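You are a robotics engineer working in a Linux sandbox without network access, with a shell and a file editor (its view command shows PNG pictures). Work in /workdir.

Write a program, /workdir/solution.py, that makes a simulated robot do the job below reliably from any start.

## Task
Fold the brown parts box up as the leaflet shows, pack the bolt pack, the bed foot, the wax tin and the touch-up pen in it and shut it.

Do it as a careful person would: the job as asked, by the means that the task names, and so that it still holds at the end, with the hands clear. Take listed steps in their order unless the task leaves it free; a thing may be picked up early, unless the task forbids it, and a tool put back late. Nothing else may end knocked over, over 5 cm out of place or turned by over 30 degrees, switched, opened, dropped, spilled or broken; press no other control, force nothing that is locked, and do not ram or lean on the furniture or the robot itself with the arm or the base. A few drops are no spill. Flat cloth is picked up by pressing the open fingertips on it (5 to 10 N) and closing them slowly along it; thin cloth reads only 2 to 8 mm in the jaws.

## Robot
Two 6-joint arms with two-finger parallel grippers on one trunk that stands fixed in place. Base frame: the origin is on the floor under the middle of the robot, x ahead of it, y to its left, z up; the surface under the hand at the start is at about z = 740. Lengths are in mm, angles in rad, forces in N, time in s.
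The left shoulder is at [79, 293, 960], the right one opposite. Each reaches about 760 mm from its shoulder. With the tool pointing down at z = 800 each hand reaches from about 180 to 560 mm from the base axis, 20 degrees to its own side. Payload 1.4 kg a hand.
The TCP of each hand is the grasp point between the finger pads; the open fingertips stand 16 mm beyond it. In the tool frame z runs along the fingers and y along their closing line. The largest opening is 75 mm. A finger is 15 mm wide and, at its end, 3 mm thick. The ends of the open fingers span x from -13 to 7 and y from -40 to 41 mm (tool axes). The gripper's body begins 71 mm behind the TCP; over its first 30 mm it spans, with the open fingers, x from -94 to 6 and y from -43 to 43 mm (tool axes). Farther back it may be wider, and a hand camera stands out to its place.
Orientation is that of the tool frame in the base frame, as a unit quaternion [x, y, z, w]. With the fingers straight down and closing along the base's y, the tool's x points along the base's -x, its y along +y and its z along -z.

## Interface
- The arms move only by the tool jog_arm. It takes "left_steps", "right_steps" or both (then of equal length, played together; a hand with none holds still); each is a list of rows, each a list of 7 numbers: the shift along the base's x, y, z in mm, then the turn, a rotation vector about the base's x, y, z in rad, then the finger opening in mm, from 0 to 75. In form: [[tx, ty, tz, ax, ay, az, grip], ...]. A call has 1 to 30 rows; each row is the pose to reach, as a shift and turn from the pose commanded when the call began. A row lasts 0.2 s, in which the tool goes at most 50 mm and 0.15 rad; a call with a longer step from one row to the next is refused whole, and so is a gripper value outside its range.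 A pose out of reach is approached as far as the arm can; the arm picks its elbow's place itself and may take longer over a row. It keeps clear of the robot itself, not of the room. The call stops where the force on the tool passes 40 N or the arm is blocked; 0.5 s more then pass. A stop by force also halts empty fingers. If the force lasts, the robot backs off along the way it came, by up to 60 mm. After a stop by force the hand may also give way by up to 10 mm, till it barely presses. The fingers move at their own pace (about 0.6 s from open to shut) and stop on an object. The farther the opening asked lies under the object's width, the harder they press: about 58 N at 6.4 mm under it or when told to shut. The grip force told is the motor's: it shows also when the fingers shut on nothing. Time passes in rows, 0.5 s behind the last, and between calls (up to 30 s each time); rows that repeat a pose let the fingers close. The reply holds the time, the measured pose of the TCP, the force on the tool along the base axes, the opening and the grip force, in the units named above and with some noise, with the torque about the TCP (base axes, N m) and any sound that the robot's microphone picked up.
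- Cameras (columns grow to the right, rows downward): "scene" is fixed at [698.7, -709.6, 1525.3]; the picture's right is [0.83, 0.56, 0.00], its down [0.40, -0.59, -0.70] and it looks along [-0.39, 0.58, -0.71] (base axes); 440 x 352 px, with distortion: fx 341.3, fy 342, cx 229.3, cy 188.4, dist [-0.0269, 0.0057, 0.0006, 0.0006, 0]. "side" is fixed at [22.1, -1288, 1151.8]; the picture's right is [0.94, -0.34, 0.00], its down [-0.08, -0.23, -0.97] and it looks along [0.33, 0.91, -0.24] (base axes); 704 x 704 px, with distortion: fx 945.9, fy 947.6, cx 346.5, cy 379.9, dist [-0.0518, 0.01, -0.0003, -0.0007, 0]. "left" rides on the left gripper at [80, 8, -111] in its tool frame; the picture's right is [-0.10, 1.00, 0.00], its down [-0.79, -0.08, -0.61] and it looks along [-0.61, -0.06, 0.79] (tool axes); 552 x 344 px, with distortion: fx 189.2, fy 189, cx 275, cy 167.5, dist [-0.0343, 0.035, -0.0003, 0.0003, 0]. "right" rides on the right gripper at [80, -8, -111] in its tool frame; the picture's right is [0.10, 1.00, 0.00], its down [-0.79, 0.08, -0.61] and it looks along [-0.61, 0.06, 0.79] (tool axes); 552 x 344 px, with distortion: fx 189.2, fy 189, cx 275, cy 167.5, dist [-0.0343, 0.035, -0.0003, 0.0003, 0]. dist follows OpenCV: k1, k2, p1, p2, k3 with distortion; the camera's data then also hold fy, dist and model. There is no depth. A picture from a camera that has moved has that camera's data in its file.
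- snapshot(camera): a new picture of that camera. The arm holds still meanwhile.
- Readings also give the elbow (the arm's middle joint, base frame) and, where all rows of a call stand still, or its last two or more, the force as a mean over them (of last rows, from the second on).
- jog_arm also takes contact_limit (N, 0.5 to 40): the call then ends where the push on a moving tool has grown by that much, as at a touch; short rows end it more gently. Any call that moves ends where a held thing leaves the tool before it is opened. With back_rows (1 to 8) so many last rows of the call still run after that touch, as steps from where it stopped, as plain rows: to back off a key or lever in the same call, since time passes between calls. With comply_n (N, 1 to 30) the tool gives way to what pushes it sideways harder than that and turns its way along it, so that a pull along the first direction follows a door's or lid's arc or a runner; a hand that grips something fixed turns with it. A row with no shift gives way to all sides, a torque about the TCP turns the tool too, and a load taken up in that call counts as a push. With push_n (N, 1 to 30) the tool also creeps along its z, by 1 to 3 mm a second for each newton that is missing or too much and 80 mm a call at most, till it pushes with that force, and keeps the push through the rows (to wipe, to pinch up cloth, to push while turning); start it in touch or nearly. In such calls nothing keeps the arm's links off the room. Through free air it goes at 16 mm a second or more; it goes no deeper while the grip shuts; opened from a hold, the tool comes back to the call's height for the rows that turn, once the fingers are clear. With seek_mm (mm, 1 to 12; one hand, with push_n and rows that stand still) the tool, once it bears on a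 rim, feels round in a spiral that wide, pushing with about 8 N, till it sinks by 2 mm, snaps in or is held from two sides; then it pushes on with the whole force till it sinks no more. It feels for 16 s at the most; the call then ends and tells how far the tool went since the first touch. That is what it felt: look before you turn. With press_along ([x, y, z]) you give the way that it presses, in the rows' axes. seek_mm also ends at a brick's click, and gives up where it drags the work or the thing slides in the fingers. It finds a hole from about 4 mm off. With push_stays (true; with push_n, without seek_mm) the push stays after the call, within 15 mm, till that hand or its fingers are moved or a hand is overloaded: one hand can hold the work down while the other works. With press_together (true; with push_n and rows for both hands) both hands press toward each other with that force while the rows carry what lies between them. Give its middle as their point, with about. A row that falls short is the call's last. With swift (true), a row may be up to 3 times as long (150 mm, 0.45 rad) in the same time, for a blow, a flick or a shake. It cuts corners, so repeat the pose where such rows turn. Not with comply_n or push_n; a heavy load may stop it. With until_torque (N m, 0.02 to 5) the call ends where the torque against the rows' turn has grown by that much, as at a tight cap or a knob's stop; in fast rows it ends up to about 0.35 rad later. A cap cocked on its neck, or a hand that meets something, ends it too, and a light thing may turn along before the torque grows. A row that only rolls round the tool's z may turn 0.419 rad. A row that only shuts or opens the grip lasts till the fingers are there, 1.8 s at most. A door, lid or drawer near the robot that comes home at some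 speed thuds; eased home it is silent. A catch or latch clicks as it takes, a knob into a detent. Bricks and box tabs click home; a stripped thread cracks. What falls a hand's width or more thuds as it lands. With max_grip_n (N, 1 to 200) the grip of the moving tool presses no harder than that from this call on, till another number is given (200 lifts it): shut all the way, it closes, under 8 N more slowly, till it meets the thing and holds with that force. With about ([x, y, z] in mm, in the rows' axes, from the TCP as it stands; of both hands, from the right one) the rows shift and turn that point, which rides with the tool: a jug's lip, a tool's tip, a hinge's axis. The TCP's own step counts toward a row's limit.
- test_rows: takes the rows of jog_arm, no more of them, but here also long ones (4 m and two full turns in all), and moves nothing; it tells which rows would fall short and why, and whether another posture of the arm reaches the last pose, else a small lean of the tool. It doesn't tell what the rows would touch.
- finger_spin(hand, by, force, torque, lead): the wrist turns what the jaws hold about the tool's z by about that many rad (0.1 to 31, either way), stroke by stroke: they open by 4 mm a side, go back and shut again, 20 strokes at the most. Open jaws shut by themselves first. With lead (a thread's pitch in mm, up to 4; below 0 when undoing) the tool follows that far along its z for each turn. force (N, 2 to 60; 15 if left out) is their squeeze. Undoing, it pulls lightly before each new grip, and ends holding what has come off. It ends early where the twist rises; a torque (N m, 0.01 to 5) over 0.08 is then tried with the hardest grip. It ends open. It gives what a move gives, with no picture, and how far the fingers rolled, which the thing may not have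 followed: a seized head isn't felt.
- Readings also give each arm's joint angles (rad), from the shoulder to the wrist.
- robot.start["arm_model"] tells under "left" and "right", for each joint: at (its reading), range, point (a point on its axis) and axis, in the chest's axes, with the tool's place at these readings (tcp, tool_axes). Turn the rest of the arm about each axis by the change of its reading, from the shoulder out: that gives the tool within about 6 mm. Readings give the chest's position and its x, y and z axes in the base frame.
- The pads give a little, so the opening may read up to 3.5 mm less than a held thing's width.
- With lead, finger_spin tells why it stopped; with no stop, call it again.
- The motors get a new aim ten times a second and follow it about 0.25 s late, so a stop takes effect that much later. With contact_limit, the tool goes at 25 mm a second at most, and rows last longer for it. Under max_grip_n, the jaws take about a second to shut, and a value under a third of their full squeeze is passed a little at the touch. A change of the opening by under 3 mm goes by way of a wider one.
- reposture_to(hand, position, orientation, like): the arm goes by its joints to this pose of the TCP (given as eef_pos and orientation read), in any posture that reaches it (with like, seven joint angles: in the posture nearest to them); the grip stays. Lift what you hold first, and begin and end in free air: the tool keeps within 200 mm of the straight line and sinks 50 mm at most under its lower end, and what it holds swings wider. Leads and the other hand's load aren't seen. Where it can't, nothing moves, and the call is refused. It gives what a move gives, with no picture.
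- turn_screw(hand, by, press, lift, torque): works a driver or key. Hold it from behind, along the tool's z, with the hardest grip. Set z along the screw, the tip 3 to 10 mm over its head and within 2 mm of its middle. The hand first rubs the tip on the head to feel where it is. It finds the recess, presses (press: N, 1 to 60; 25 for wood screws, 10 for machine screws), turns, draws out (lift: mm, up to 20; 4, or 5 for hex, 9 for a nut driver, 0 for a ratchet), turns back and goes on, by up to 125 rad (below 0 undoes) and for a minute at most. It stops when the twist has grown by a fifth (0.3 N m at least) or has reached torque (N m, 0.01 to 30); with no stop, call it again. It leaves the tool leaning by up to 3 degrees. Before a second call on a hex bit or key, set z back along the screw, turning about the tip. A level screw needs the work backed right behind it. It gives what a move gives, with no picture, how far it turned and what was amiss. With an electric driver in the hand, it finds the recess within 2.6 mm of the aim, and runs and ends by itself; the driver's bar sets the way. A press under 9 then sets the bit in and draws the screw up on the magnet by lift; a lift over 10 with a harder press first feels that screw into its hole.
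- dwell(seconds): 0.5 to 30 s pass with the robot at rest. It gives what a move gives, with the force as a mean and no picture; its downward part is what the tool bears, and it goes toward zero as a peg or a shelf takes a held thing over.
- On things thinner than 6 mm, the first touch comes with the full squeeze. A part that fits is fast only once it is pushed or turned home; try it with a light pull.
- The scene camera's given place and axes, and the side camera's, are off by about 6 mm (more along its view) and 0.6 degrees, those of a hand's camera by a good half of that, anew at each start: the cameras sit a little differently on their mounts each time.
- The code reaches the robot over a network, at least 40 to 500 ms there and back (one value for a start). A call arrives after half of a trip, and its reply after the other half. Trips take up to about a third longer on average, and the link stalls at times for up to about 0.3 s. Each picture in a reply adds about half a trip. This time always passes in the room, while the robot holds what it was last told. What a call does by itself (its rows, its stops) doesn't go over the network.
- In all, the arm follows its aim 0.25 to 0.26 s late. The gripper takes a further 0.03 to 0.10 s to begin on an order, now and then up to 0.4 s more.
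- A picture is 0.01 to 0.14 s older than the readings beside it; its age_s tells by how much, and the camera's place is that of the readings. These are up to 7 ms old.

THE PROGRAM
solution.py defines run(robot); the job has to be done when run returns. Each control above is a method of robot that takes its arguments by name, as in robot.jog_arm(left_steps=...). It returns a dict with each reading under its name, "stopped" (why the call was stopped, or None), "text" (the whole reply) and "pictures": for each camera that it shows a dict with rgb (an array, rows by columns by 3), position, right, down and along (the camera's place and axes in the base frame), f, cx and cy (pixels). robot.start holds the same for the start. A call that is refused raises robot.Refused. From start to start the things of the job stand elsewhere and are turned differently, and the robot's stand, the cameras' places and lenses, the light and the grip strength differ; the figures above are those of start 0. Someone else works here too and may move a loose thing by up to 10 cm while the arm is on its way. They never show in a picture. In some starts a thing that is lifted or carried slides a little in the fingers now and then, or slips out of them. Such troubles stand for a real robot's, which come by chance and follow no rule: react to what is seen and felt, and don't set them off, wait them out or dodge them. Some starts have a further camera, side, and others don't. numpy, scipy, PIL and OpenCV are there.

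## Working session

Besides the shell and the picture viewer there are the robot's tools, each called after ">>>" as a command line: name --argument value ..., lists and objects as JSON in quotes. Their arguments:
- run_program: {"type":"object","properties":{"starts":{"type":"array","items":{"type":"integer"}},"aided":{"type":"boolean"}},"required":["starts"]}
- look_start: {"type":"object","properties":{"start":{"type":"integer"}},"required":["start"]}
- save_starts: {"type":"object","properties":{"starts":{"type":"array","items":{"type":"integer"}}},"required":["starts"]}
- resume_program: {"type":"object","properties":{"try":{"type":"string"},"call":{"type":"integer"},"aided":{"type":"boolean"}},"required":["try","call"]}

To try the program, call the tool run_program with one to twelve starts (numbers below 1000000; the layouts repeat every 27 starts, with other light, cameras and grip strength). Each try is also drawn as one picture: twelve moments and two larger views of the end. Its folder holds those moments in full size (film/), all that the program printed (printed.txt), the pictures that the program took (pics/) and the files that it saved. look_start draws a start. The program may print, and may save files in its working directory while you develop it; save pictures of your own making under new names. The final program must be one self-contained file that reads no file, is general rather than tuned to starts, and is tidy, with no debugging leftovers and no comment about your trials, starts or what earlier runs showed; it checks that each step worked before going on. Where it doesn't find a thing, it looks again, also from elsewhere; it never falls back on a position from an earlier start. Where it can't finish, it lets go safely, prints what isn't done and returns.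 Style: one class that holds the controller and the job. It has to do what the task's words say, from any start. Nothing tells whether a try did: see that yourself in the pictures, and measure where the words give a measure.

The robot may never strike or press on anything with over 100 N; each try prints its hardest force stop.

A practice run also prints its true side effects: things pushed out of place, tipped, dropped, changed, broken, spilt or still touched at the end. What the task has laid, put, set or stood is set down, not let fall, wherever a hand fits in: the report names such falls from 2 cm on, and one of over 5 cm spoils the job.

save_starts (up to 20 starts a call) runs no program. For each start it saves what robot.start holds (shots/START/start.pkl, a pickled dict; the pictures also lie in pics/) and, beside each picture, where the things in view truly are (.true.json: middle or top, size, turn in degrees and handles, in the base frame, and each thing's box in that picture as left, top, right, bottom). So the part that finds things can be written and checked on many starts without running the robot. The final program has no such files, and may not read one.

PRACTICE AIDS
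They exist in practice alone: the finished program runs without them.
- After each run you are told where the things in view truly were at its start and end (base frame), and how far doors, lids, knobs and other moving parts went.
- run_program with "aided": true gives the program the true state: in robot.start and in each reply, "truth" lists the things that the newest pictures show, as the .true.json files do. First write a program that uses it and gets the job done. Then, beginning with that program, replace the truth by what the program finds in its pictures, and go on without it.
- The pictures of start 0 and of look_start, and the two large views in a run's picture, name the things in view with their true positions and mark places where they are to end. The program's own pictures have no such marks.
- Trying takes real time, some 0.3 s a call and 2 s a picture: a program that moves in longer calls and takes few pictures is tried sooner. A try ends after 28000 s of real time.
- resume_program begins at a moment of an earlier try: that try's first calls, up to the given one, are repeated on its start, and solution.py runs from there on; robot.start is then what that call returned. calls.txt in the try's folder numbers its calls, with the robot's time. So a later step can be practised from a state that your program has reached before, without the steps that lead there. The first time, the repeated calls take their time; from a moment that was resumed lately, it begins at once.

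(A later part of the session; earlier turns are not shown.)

View /workdir/v/a.png

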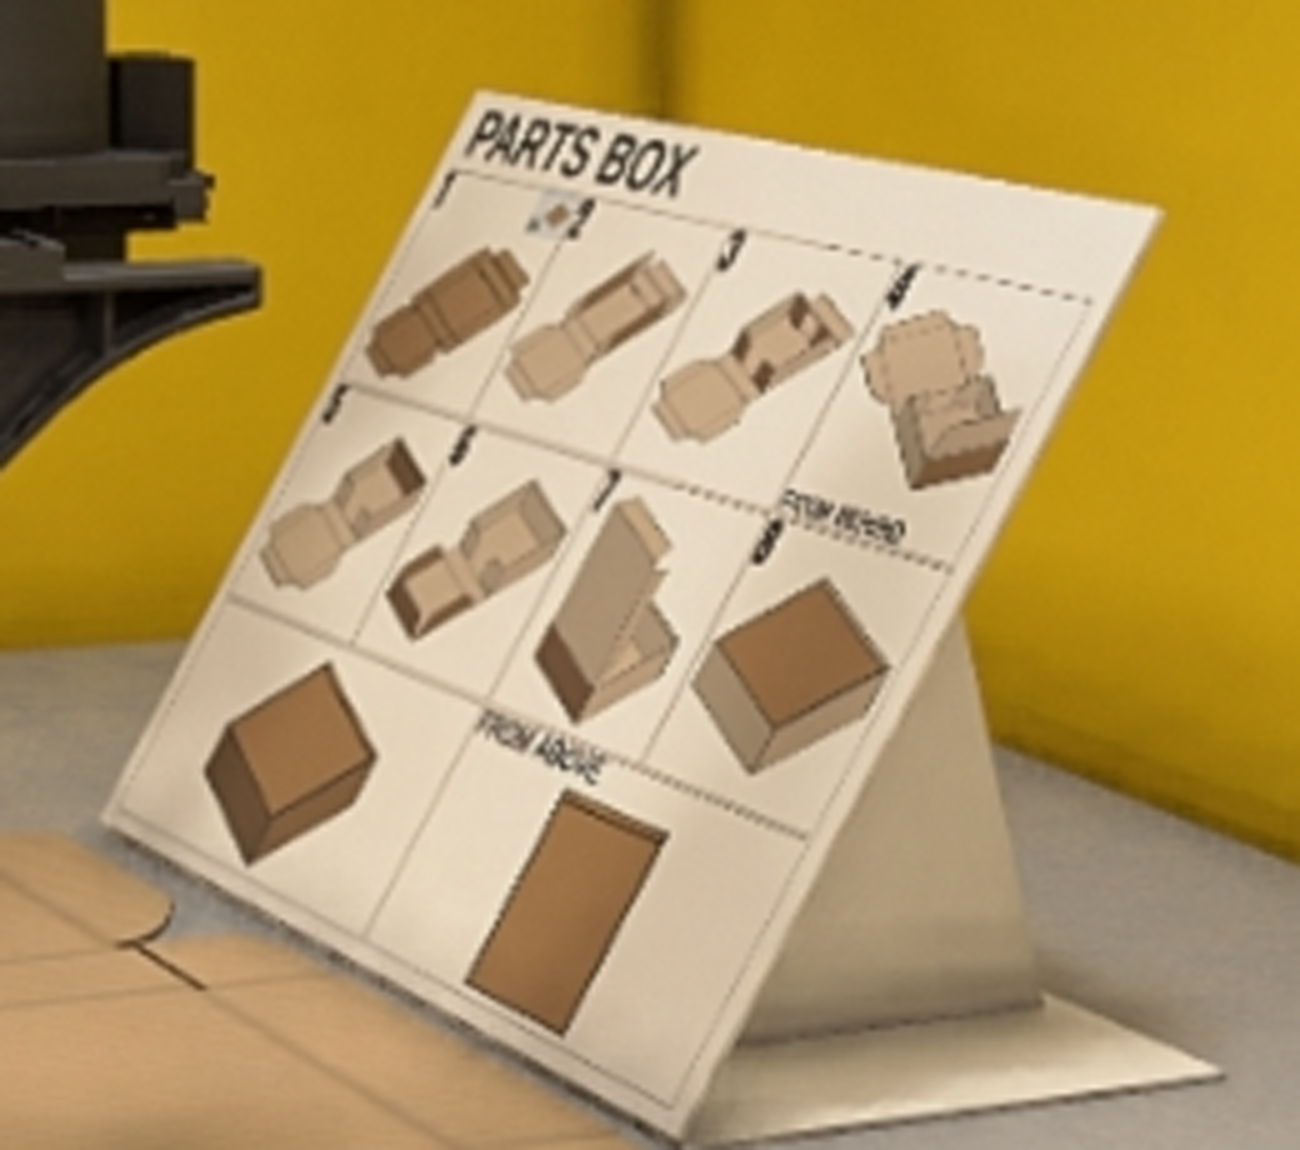

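View /workdir/v/b.png

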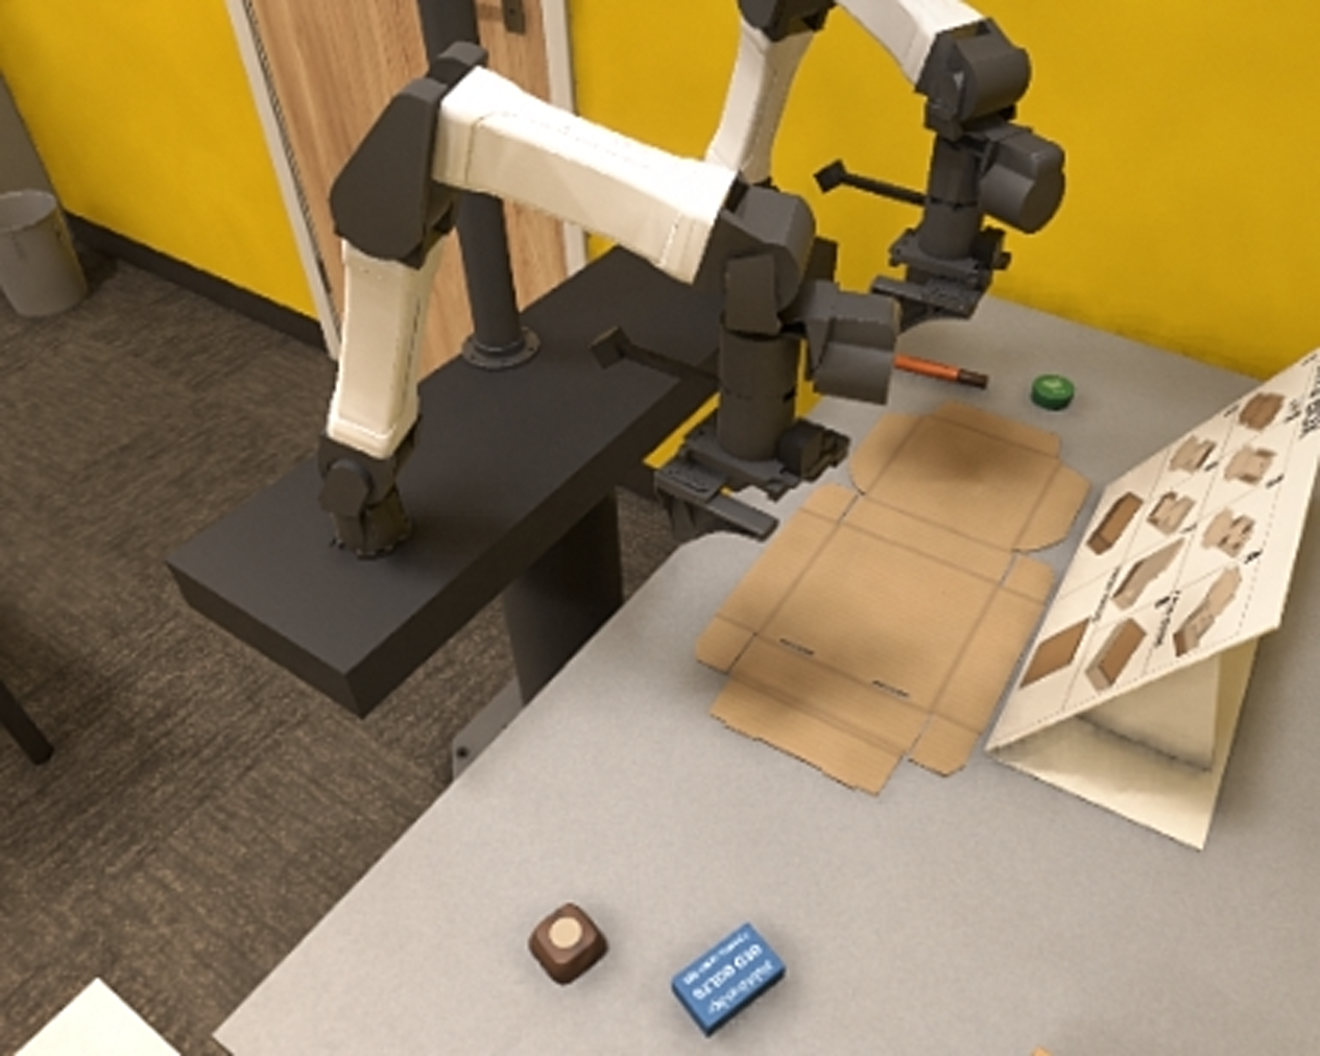

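View /workdir/v/c.png

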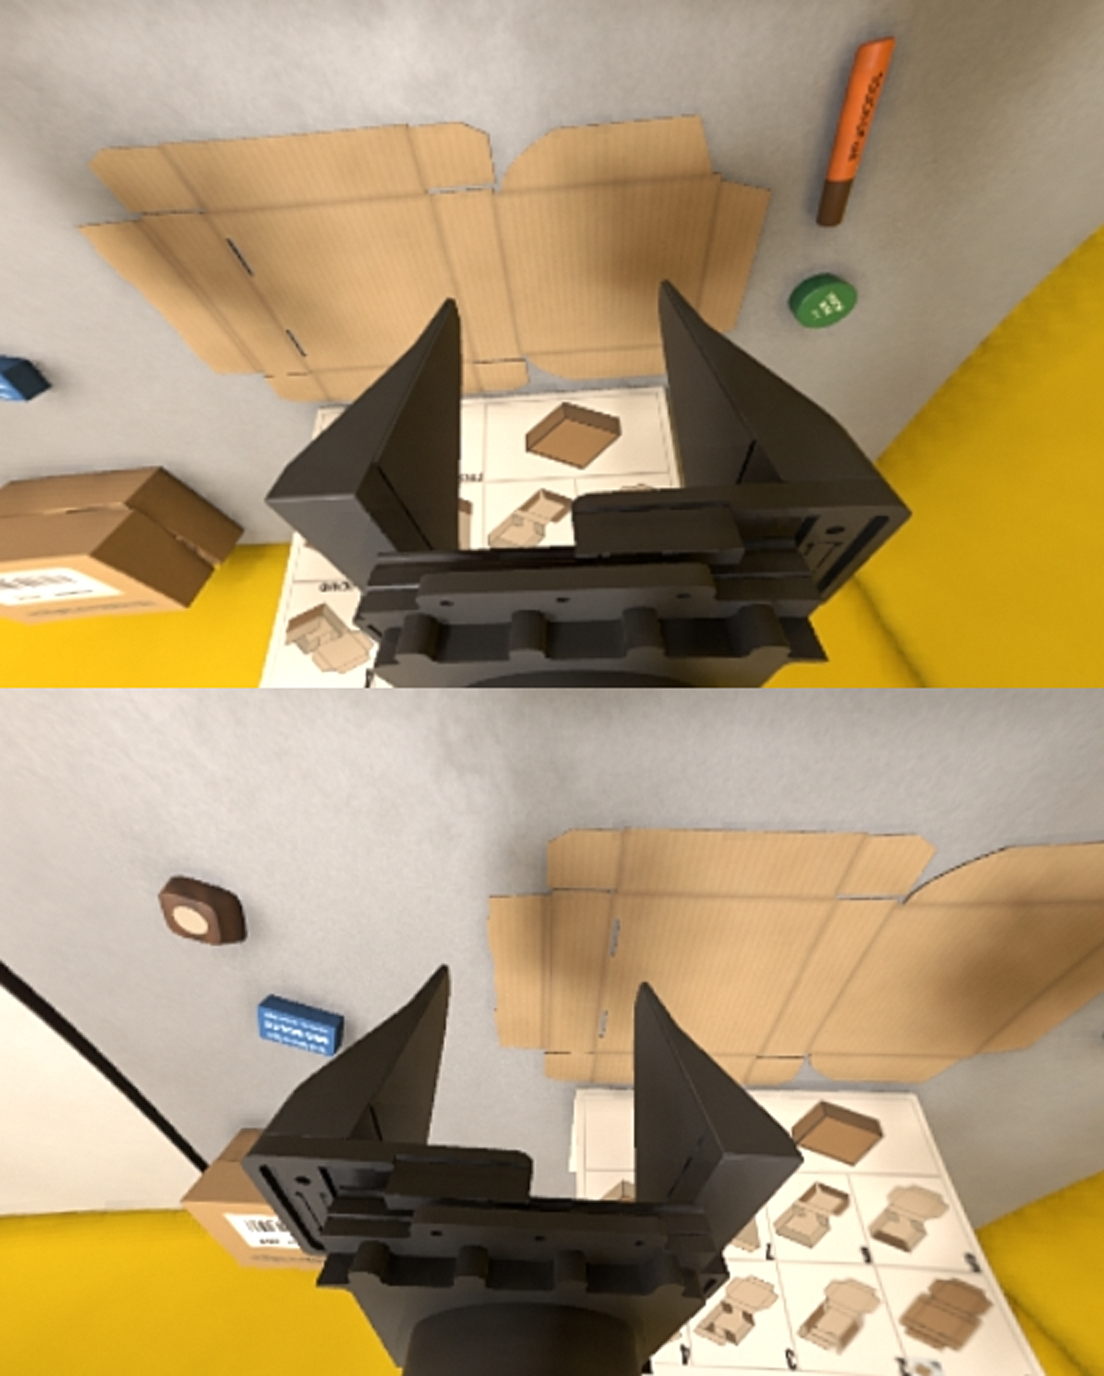

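View /workdir/v/all0.png

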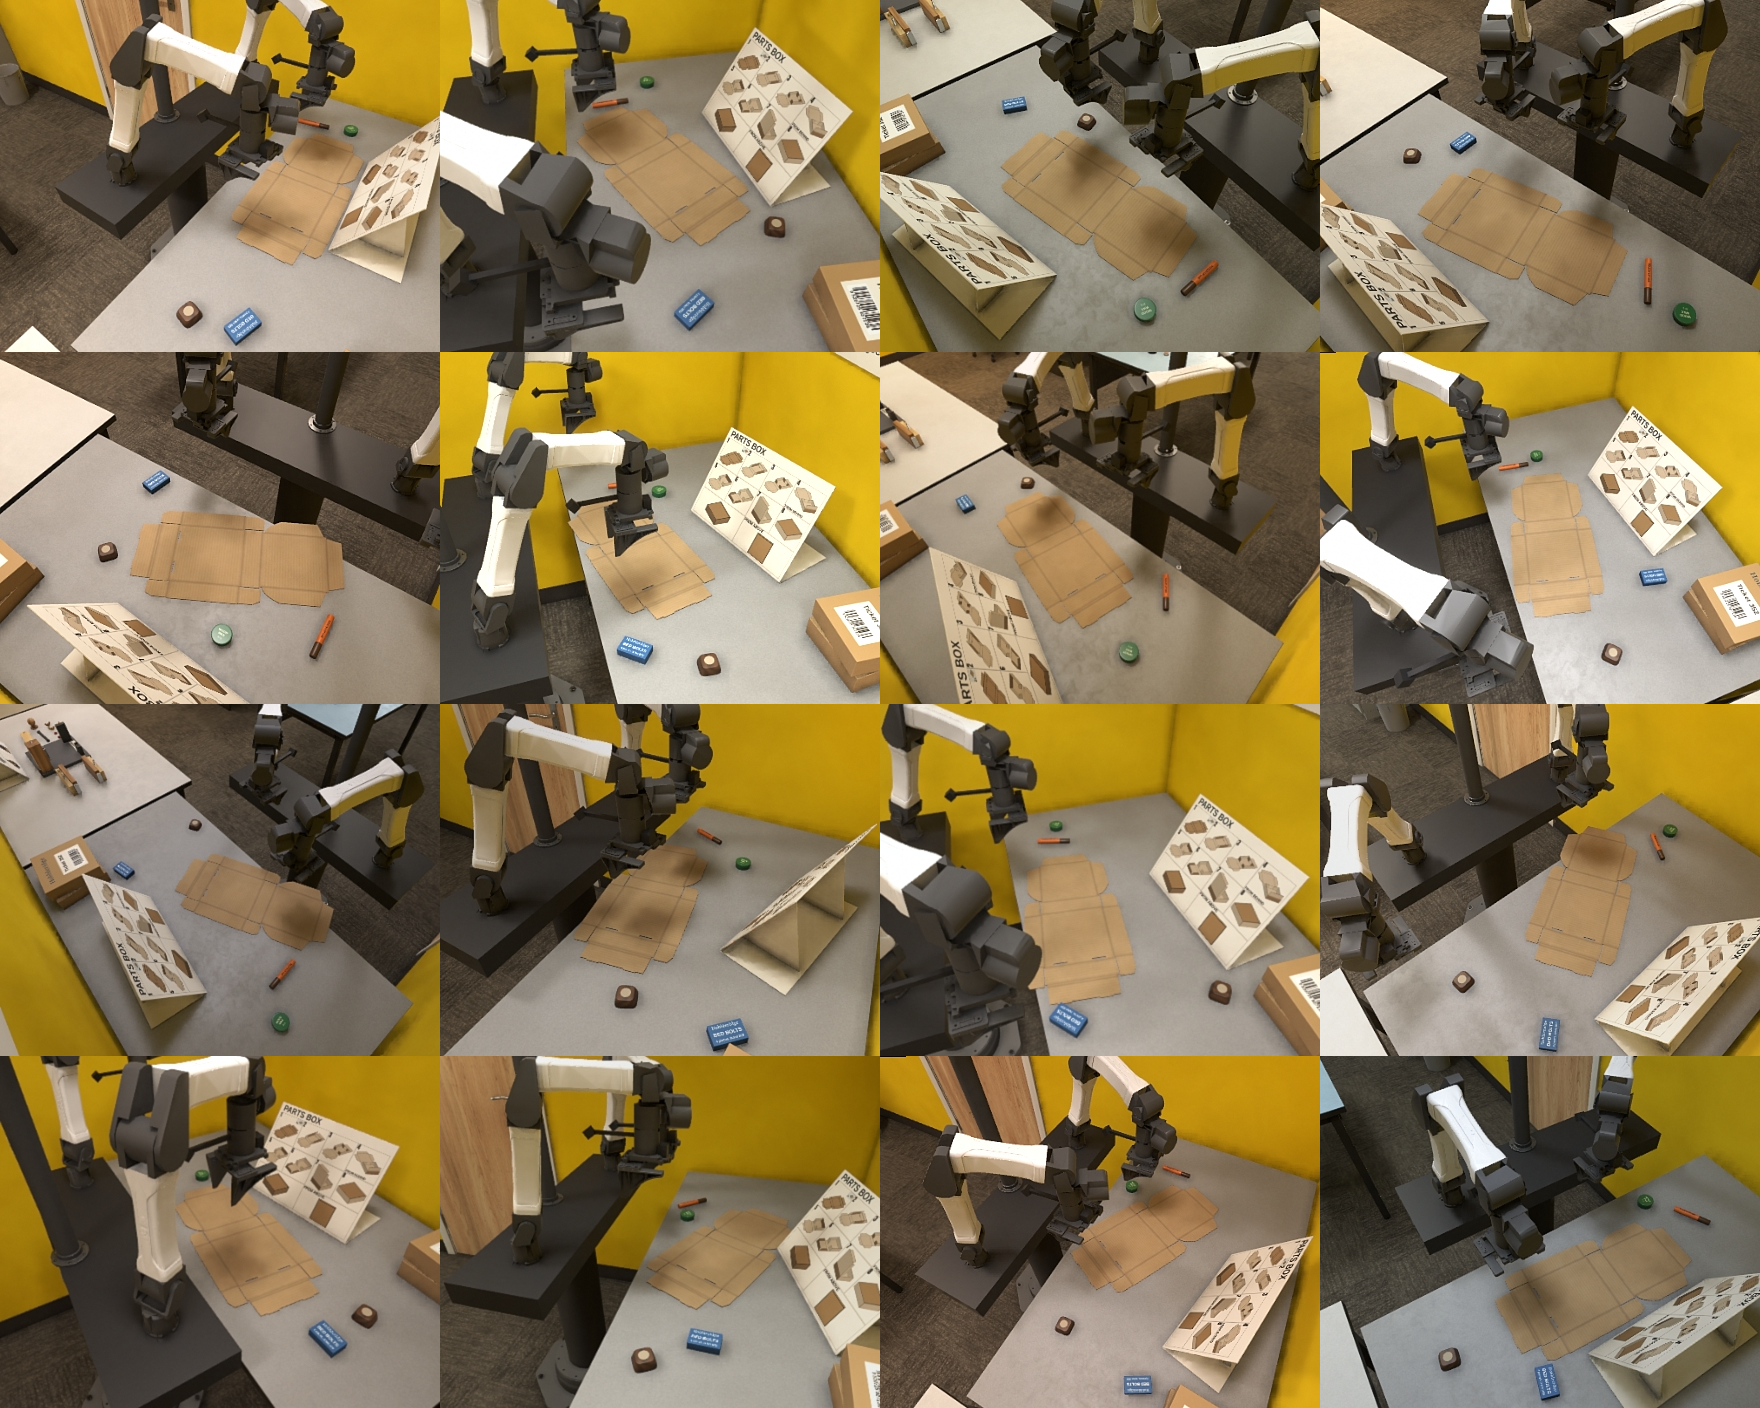

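View /workdir/v/all1.png

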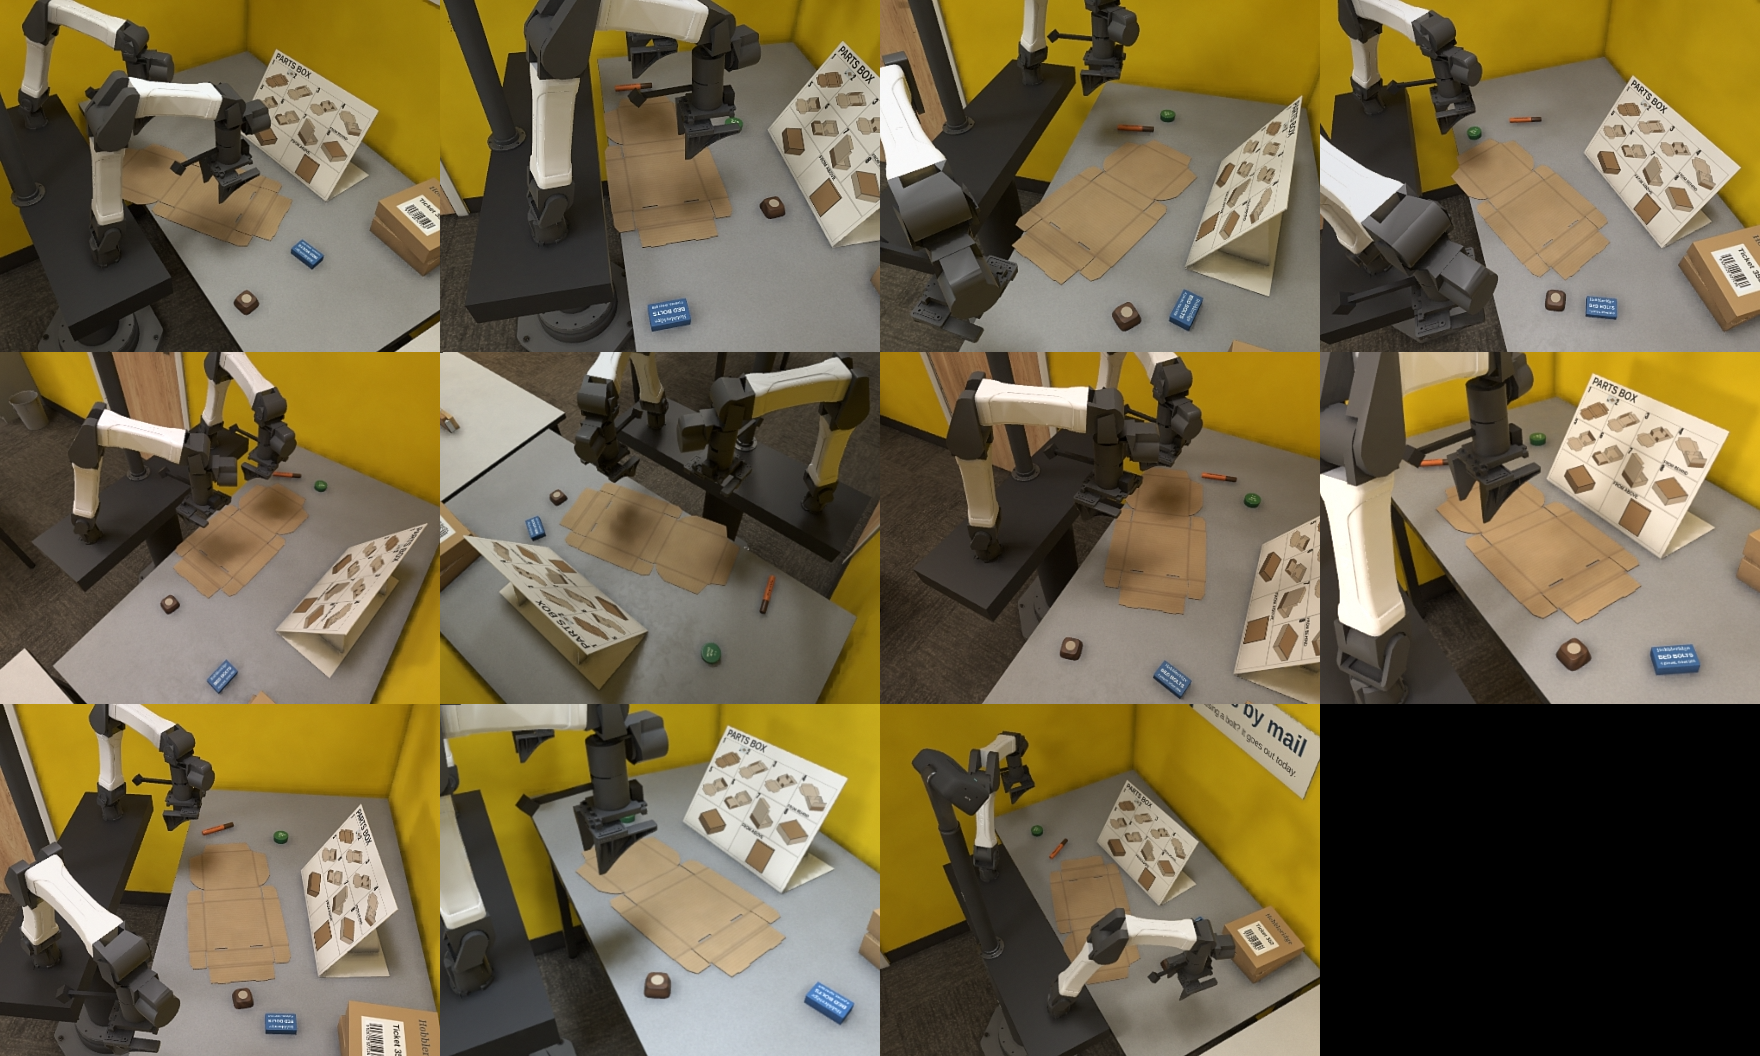

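```bash
cd /workdir; cat > util.py <<'E'
import numpy as np, cv2, json, pickle
def proj(c,P):
    P=np.asarray(P,float); d=P-np.asarray(c['position'])
    z=d@np.asarray(c['along']); x=d@np.asarray(c['right'])/z; y=d@np.asarray(c['down'])/z
    k1,k2,p1,p2,k3=c.get('dist',[0]*5); r2=x*x+y*y; f=1+k1*r2+k2*r2*r2+k3*r2**3
    xd=x*f+2*p1*x*y+p2*(r2+2*x*x); yd=y*f+p1*(r2+2*y*y)+2*p2*x*y
    u=c['f']*xd+c['cx']; v=c.get('fy',c['f'])*yd+c['cy']
    u=np.where(z>1,u,-1e4)
    return np.stack([u,v],-1)
def truth(i):
    T={}
    for c in ['scene','left','right','side']:
        for t in json.load(open(f'shots/{i}/pics/000_{c}.true.json'))['things']: T[t['name']]=t
    return T
def start(i): return pickle.load(open(f'shots/{i}/start.pkl','rb'))
E
python3 -c "
from util import *
ims=[cv2.resize(cv2.imread(f'shots/{i}/pics/000_side.png'),(260,260),interpolation=cv2.INTER_AREA) for i in range(27)]+[np.zeros((260,260,3),np.uint8)]
cv2.imwrite('v/a.png',np.vstack([np.hstack(ims[r*7:r*7+7]) for r in range(4)]))
for i in range(27):
    s=start(i); print(i,list(s['pictures']),s['left_eef_pos'],s['right_eef_pos'],s['chest position'],s['pictures']['left']['f'],s['pictures']['left']['rgb'].shape,s['pictures']['scene']['position'],s['pictures']['scene']['f'])
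for i in (6,26,2):
  print(i)
  for n,t in truth(i).items(): print(t)
"
```

```text
0 ['scene', 'right', 'left', 'side'] [355.3, 173.1, 952.5] [352.6, -176.6, 952.3] [-0.1, 0.1, 959.9] 189.2 (344, 552, 3) [ 698.7 -709.6 1525.3] 341.3
1 ['scene', 'right', 'left', 'side'] [313.4, 113.6, 951.9] [267.7, -453.1, 985.5] [-0.2, 0.1, 959.9] 189.2 (344, 552, 3) [ 377.8 -720.1 1521.1] 385.1
2 ['scene', 'right', 'left', 'side'] [324.3, 84.7, 951.3] [344.8, -193.3, 951.4] [-0.1, 0.0, 959.9] 189.2 (344, 552, 3) [ 768.   399.2 1605.8] 364.8
3 ['scene', 'right', 'left', 'side'] [296.0, 155.6, 997.1] [323.1, -86.1, 952.7] [-0.2, 0.1, 960.1] 189.2 (344, 552, 3) [ 922.8  500.9 1648.7] 385.9
4 ['scene', 'right', 'left', 'side'] [281.2, 435.5, 979.3] [282.9, -177.5, 1001.6] [-0.1, -0.0, 960.0] 189.2 (344, 552, 3) [ 923.5  296.2 1667.9] 390.4
5 ['scene', 'right', 'left', 'side'] [337.5, 511.9, 951.8] [360.5, -160.3, 951.4] [0.1, 0.0, 960.1] 189.2 (344, 552, 3) [  210.  -1069.1  1686.7] 483.8
6 ['scene', 'right', 'left', 'side'] [303.1, 142.4, 1019.6] [352.1, -177.8, 952.7] [-0.1, 0.1, 960.0] 189.2 (344, 552, 3) [ 864.1  567.  1604.6] 328.7
7 ['scene', 'right', 'left', 'side'] [321.2, 88.3, 952.0] [221.4, -501.7, 997.6] [-0.1, 0.1, 960.0] 189.2 (344, 552, 3) [ 312.1 -676.9 1655.9] 315.5
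8 ['scene', 'right', 'left', 'side'] [358.3, 164.5, 951.5] [259.7, -81.7, 1010.5] [0.1, 0.2, 960.0] 189.2 (344, 552, 3) [ 900.1  461.2 1680.8] 295.2
9 ['scene', 'right', 'left', 'side'] [307.7, 128.1, 1004.7] [316.0, -106.6, 951.6] [0.2, 0.1, 960.0] 189.2 (344, 552, 3) [ 753.5 -657.8 1435.7] 351.3
10 ['scene', 'right', 'left', 'side'] [322.2, 85.1, 952.0] [224.8, -503.0, 983.8] [-0.1, 0.1, 960.1] 189.2 (344, 552, 3) [ 362.5 -829.5 1488.6] 356.8
11 ['scene', 'right', 'left', 'side'] [303.9, 136.9, 1017.8] [345.1, -501.5, 950.6] [-0.0, -0.2, 960.0] 189.2 (344, 552, 3) [ 863.2 -451.3 1695.1] 350.9
12 ['scene', 'right', 'left', 'side'] [289.5, 420.3, 992.2] [289.7, -165.7, 1011.4] [0.2, -0.0, 960.0] 189.2 (344, 552, 3) [ -42.5 -730.8 1447.8] 357.8
13 ['scene', 'right', 'left', 'side'] [269.9, 45.5, 983.1] [287.9, -169.0, 1024.4] [0.1, -0.0, 959.8] 189.2 (344, 552, 3) [ 571.8 -932.4 1394.3] 367.1
14 ['scene', 'right', 'left', 'side'] [352.8, 178.5, 951.5] [301.5, -143.5, 979.5] [0.1, 0.1, 960.0] 189.2 (344, 552, 3) [ 657.2 -525.6 1672.6] 308.2
15 ['scene', 'right', 'left', 'side'] [265.6, 60.9, 950.8] [357.6, -284.7, 951.6] [0.1, -0.3, 959.9] 189.2 (344, 552, 3) [ 846.9 -465.3 1673. ] 371.9
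16 ['scene', 'right', 'left', 'side'] [272.1, 29.3, 951.8] [342.8, -318.2, 951.3] [-0.1, -0.1, 960.2] 189.2 (344, 552, 3) [  -64.  -1052.8  1763.5] 483.8
17 ['scene', 'right', 'left', 'side'] [268.9, 50.6, 997.1] [342.9, -193.8, 951.1] [-0.0, -0.0, 960.0] 189.2 (344, 552, 3) [ 194.1 -821.  1479.8] 412.9
18 ['scene', 'right', 'left', 'side'] [313.3, 117.3, 982.9] [292.4, -563.6, 952.5] [-0.2, 0.1, 960.1] 189.2 (344, 552, 3) [ 619.4 -808.7 1511.8] 398.8
19 ['scene', 'right', 'left', 'side'] [272.1, 4.2, 978.5] [193.8, -524.2, 1010.4] [0.0, 0.0, 960.0] 189.2 (344, 552, 3) [ 327.1 -760.8 1588. ] 336.7
20 ['scene', 'right', 'left', 'side'] [351.7, 180.8, 952.4] [323.0, -84.7, 952.3] [-0.0, 0.1, 959.8] 189.2 (344, 552, 3) [ 771.1 -498.4 1631.9] 305.6
21 ['scene', 'right', 'left', 'side'] [259.8, 88.5, 1019.5] [346.9, -187.7, 951.2] [-0.0, 0.0, 959.8] 189.2 (344, 552, 3) [ 795.2  329.6 1641.2] 325.9
22 ['scene', 'right', 'left', 'side'] [309.6, 124.1, 951.7] [295.8, -155.7, 1015.9] [0.0, 0.0, 960.0] 189.2 (344, 552, 3) [ 617.3 -640.6 1598.1] 360.9
23 ['scene', 'right', 'left', 'side'] [264.9, 457.4, 1004.1] [300.5, -143.7, 1000.3] [0.0, -0.0, 960.0] 189.2 (344, 552, 3) [  29.9 -745.6 1439.2] 483.8
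24 ['scene', 'right', 'left', 'side'] [300.0, 147.8, 972.3] [328.8, -526.8, 951.3] [0.0, -0.1, 960.0] 189.2 (344, 552, 3) [ 585.4 -996.9 1821.8] 483.8
25 ['scene', 'right', 'left', 'side'] [290.6, 417.3, 950.4] [299.3, -256.7, 1008.6] [-0.1, 0.1, 960.0] 189.2 (344, 552, 3) [ 142.2 -879.8 1421.8] 456.9
26 ['scene', 'right', 'left', 'side'] [263.7, 583.3, 953.1] [374.8, -450.4, 950.3] [0.1, 0.1, 959.9] 189.2 (344, 552, 3) [-123.  -935.3 2220.9] 483.8
6
{'name': 'brown parts box', 'centre': [506.0, 59.0, 741.0], 'size': [183.0, 193.0, 3.0], 'yaw': 168.0, 'tilt': 0, 'foot_top_z': [740.0, 743.0], 'box': [297, 345, 396, 447]}
{'name': 'bolt pack', 'centre': [591.0, -433.0, 751.0], 'size': [75.0, 45.0, 22.0], 'yaw': -99.0, 'tilt': 0, 'foot_top_z': [740.0, 762.0], 'box': [575, 459, 623, 502]}
{'name': 'brown parts box inside', 'top': [506.0, 57.0, 743.0], 'size': [156.0, 156.0], 'yaw': 168.0}
{'name': 'bed foot', 'centre': [360.0, -356.0, 751.0], 'size': [52.0, 52.0, 23.0], 'yaw': -140.0, 'tilt': 0, 'foot_top_z': [740.0, 763.0], 'box': [486, 533, 517, 563]}
{'name': 'wax tin', 'centre': [599.0, 379.0, 750.0], 'size': [52.0, 52.0, 20.0], 'yaw': -69.0, 'tilt': 0, 'foot_top_z': [740.0, 760.0]}
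{'name': 'touch-up pen', 'centre': [385.0, 341.0, 749.0], 'size': [18.0, 17.0, 120.0], 'yaw': 127.0, 'tilt': 90, 'foot_top_z': [740.0, 757.0], 'box': [212, 341, 225, 390]}
{'name': 'brown parts box right lid wing', 'centre': [349.0, -155.0, 741.0], 'handles': [[332.0, -164.0, 741.0]], 'moves': 'turns', 'axis': [0.21, 0.98, 0.0], 'pivot': [370.0, -156.0, 741.0], 'now': 0.0, 'shut_open': [90.0, 0.0], 'box': [378, 462, 445, 527]}
{'name': 'brown parts box lid', 'centre': [455.0, -175.0, 741.0], 'moves': 'turns', 'axis': [-0.98, 0.21, 0.0], 'pivot': [474.0, -85.0, 741.0], 'now': 0.0, 'shut_open': [90.0, 0.0], 'box': [380, 421, 511, 522]}
{'name': 'brown parts box lid flap', 'centre': [431.0, -285.0, 741.0], 'handles': [[428.0, -298.0, 741.0]], 'moves': 'turns', 'axis': [-0.98, 0.21, 0.0], 'pivot': [435.0, -264.0, 741.0], 'now': 0.0, 'shut_open': [90.0, 0.0], 'box': [449, 472, 521, 532]}
{'name': 'brown parts box right back ear', 'centre': [366.0, -35.0, 741.0], 'handles': [[365.0, -57.0, 741.0]], 'moves': 'turns', 'axis': [-0.98, 0.21, 0.0], 'pivot': [371.0, -7.0, 741.0], 'now': 0.0, 'shut_open': [90.0, 0.0], 'box': [340, 446, 378, 475]}
{'name': 'brown parts box back wall', 'centre': [480.0, -61.0, 741.0], 'moves': 'turns', 'axis': [-0.98, 0.21, 0.0], 'pivot': [485.0, -35.0, 741.0], 'now': -0.0, 'shut_open': [90.0, 0.0], 'box': [361, 409, 433, 462]}
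{'name': 'brown parts box left lid wing', 'centre': [559.0, -201.0, 741.0], 'handles': [[571.0, -216.0, 741.0]], 'moves': 'turns', 'axis': [-0.21, -0.98, 0.0], 'pivot': [540.0, -193.0, 741.0], 'now': 0.0, 'shut_open': [90.0, 0.0], 'box': [465, 418, 517, 468]}
{'name': 'brown parts box right side', 'centre': [391.0, 84.0, 741.0], 'moves': 'turns', 'axis': [0.21, 0.98, 0.0], 'pivot': [417.0, 78.0, 741.0], 'now': 0.0, 'shut_open': [90.0, 0.0], 'box': [279, 390, 359, 460]}
{'name': 'brown parts box right front ear', 'centre': [418.0, 204.0, 741.0], 'handles': [[427.0, 225.0, 741.0]], 'moves': 'turns', 'axis': [0.98, -0.21, 0.0], 'pivot': [411.0, 175.0, 741.0], 'now': -0.0, 'shut_open': [90.0, 0.0], 'box': [265, 373, 297, 402]}
{'name': 'brown parts box left back ear', 'centre': [594.0, -85.0, 741.0], 'handles': [[580.0, -104.0, 741.0]], 'moves': 'turns', 'axis': [-0.98, 0.21, 0.0], 'pivot': [601.0, -57.0, 741.0], 'now': 0.0, 'shut_open': [90.0, 0.0]}
{'name': 'brown parts box front wall', 'centre': [532.0, 178.0, 741.0], 'moves': 'turns', 'axis': [0.98, -0.21, 0.0], 'pivot': [527.0, 153.0, 741.0], 'now': -0.0, 'shut_open': [90.0, 0.0], 'box': [281, 331, 363, 389]}
26
{'name': 'brown parts box', 'centre': [379.0, 116.0, 741.0], 'size': [183.0, 193.0, 3.0], 'yaw': 162.0, 'tilt': 0, 'foot_top_z': [740.0, 743.0], 'box': [226, 412, 357, 460]}
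{'name': 'bolt pack', 'centre': [659.0, -207.0, 751.0], 'size': [75.0, 45.0, 22.0], 'yaw': 8.0, 'tilt': 0, 'foot_top_z': [740.0, 762.0], 'box': [536, 471, 606, 509]}
{'name': 'brown parts box inside', 'top': [379.0, 114.0, 743.0], 'size': [156.0, 156.0], 'yaw': 162.0}
{'name': 'bed foot', 'centre': [482.0, -290.0, 751.0], 'size': [52.0, 52.0, 23.0], 'yaw': -94.0, 'tilt': 0, 'foot_top_z': [740.0, 763.0], 'box': [446, 520, 499, 558]}
{'name': 'wax tin', 'centre': [345.0, 539.0, 750.0], 'size': [52.0, 52.0, 20.0], 'yaw': 41.0, 'tilt': 0, 'foot_top_z': [740.0, 760.0], 'box': [207, 348, 235, 366]}
{'name': 'touch-up pen', 'centre': [382.0, 400.0, 749.0], 'size': [18.0, 17.0, 120.0], 'yaw': 122.0, 'tilt': 90, 'foot_top_z': [740.0, 757.0], 'box': [228, 365, 283, 390]}
{'name': 'brown parts box lid flap', 'centre': [271.0, -219.0, 741.0], 'handles': [[267.0, -232.0, 741.0]], 'moves': 'turns', 'axis': [-0.95, 0.31, 0.0], 'pivot': [278.0, -199.0, 741.0], 'now': 0.0, 'shut_open': [90.0, 0.0], 'box': [208, 533, 349, 553]}
{'name': 'brown parts box left lid wing', 'centre': [407.0, -148.0, 741.0], 'handles': [[417.0, -164.0, 741.0]], 'moves': 'turns', 'axis': [-0.31, -0.95, 0.0], 'pivot': [389.0, -138.0, 741.0], 'now': 0.0, 'shut_open': [90.0, 0.0], 'box': [353, 475, 389, 533]}
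{'name': 'brown parts box right front ear', 'centre': [306.0, 269.0, 741.0], 'handles': [[317.0, 289.0, 741.0]], 'moves': 'turns', 'axis': [0.95, -0.31, 0.0], 'pivot': [296.0, 241.0, 741.0], 'now': -0.0, 'shut_open': [90.0, 0.0], 'box': [211, 401, 243, 413]}
{'name': 'brown parts box inner wall', 'centre': [434.0, 287.0, 741.0], 'handles': [[440.0, 303.0, 741.0]], 'moves': 'turns', 'axis': [0.95, -0.31, 0.0], 'pivot': [427.0, 263.0, 741.0], 'now': 0.0, 'shut_open': [90.0, 0.0], 'box': [248, 391, 354, 402]}
{'name': 'brown parts box lid', 'centre': [306.0, -112.0, 741.0], 'moves': 'turns', 'axis': [-0.95, 0.31, 0.0], 'pivot': [334.0, -24.0, 741.0], 'now': 0.0, 'shut_open': [90.0, 0.0], 'box': [205, 472, 354, 536]}
{'name': 'brown parts box wall top', 'centre': [426.0, 260.0, 741.0], 'moves': 'turns', 'axis': [0.95, -0.31, 0.0], 'pivot': [425.0, 257.0, 741.0], 'now': -0.0, 'shut_open': [90.0, 0.0], 'box': [247, 401, 354, 403]}
{'name': 'brown parts box front wall', 'centre': [417.0, 232.0, 741.0], 'moves': 'turns', 'axis': [0.95, -0.31, 0.0], 'pivot': [409.0, 208.0, 741.0], 'now': -0.0, 'shut_open': [90.0, 0.0], 'box': [241, 402, 357, 413]}
{'name': 'sealed parcel', 'centre': [790.0, -394.0, 821.0], 'size': [190.0, 200.0, 54.0], 'yaw': -94.0, 'tilt': 0, 'foot_top_z': [794.0, 848.0], 'box': [640, 431, 728, 547]}
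2
{'name': 'brown parts box', 'centre': [494.0, -125.0, 741.0], 'size': [183.0, 193.0, 3.0], 'yaw': 15.0, 'tilt': 0, 'foot_top_z': [740.0, 743.0], 'box': [342, 380, 492, 439]}
{'name': 'bolt pack', 'centre': [472.0, -486.0, 751.0], 'size': [75.0, 45.0, 22.0], 'yaw': 157.0, 'tilt': 0, 'foot_top_z': [740.0, 762.0], 'box': [381, 508, 465, 566]}
{'name': 'brown parts box inside', 'top': [493.0, -123.0, 743.0], 'size': [156.0, 156.0], 'yaw': 15.0}
{'name': 'bed foot', 'centre': [326.0, -283.0, 751.0], 'size': [52.0, 52.0, 23.0], 'yaw': -158.0, 'tilt': 0, 'foot_top_z': [740.0, 763.0], 'box': [277, 430, 320, 463]}
{'name': 'wax tin', 'centre': [566.0, 278.0, 750.0], 'size': [52.0, 52.0, 20.0], 'yaw': -16.0, 'tilt': 0, 'foot_top_z': [740.0, 760.0], 'box': [417, 325, 440, 339]}
{'name': 'touch-up pen', 'centre': [409.0, 302.0, 749.0], 'size': [18.0, 17.0, 120.0], 'yaw': 92.0, 'tilt': 90, 'foot_top_z': [740.0, 757.0], 'box': [331, 325, 384, 334]}
{'name': 'brown parts box left lid wing', 'centre': [328.0, 82.0, 741.0], 'handles': [[310.0, 89.0, 741.0]], 'moves': 'turns', 'axis': [-0.26, 0.97, 0.0], 'pivot': [348.0, 84.0, 741.0], 'now': 0.0, 'shut_open': [90.0, 0.0], 'box': [299, 350, 337, 379]}
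{'name': 'brown parts box left side', 'centre': [381.0, -155.0, 741.0], 'moves': 'turns', 'axis': [-0.26, 0.97, 0.0], 'pivot': [405.0, -148.0, 741.0], 'now': 0.0, 'shut_open': [90.0, 0.0], 'box': [313, 390, 374, 442]}
{'name': 'brown parts box left front ear', 'centre': [413.0, -273.0, 741.0], 'handles': [[428.0, -293.0, 741.0]], 'moves': 'turns', 'axis': [-0.97, -0.26, 0.0], 'pivot': [404.0, -245.0, 741.0], 'now': -0.0, 'shut_open': [90.0, 0.0], 'box': [341, 437, 384, 461]}
{'name': 'brown parts box lid', 'centre': [432.0, 106.0, 741.0], 'moves': 'turns', 'axis': [0.97, 0.26, 0.0], 'pivot': [456.0, 18.0, 741.0], 'now': 0.0, 'shut_open': [90.0, 0.0], 'box': [317, 343, 429, 379]}
{'name': 'brown parts box left back ear', 'centre': [349.0, -37.0, 741.0], 'handles': [[354.0, -14.0, 741.0]], 'moves': 'turns', 'axis': [0.97, 0.26, 0.0], 'pivot': [356.0, -65.0, 741.0], 'now': 0.0, 'shut_open': [90.0, 0.0], 'box': [310, 378, 340, 393]}
{'name': 'brown parts box lid flap', 'centre': [403.0, 215.0, 741.0], 'handles': [[399.0, 228.0, 741.0]], 'moves': 'turns', 'axis': [0.97, 0.26, 0.0], 'pivot': [408.0, 195.0, 741.0], 'now': 0.0, 'shut_open': [90.0, 0.0], 'box': [319, 337, 393, 348]}
{'name': 'brown parts box back wall', 'centre': [462.0, -7.0, 741.0], 'moves': 'turns', 'axis': [0.97, 0.26, 0.0], 'pivot': [469.0, -31.0, 741.0], 'now': -0.0, 'shut_open': [90.0, 0.0], 'box': [335, 371, 441, 390]}
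{'name': 'brown parts box front wall', 'centre': [526.0, -243.0, 741.0], 'moves': 'turns', 'axis': [-0.97, -0.26, 0.0], 'pivot': [519.0, -218.0, 741.0], 'now': -0.0, 'shut_open': [90.0, 0.0], 'box': [374, 424, 511, 456]}
{'name': 'brown parts box wall top', 'centre': [533.0, -271.0, 741.0], 'moves': 'turns', 'axis': [-0.97, -0.26, 0.0], 'pivot': [532.0, -267.0, 741.0], 'now': -0.0, 'shut_open': [90.0, 0.0], 'box': [388, 439, 510, 458]}
{'name': 'brown parts box right lid wing', 'centre': [535.0, 137.0, 741.0], 'handles': [[546.0, 152.0, 741.0]], 'moves': 'turns', 'axis': [0.26, -0.97, 0.0], 'pivot': [516.0, 129.0, 741.0], 'now': 0.0, 'shut_open': [90.0, 0.0], 'box': [399, 344, 439, 371]}
```

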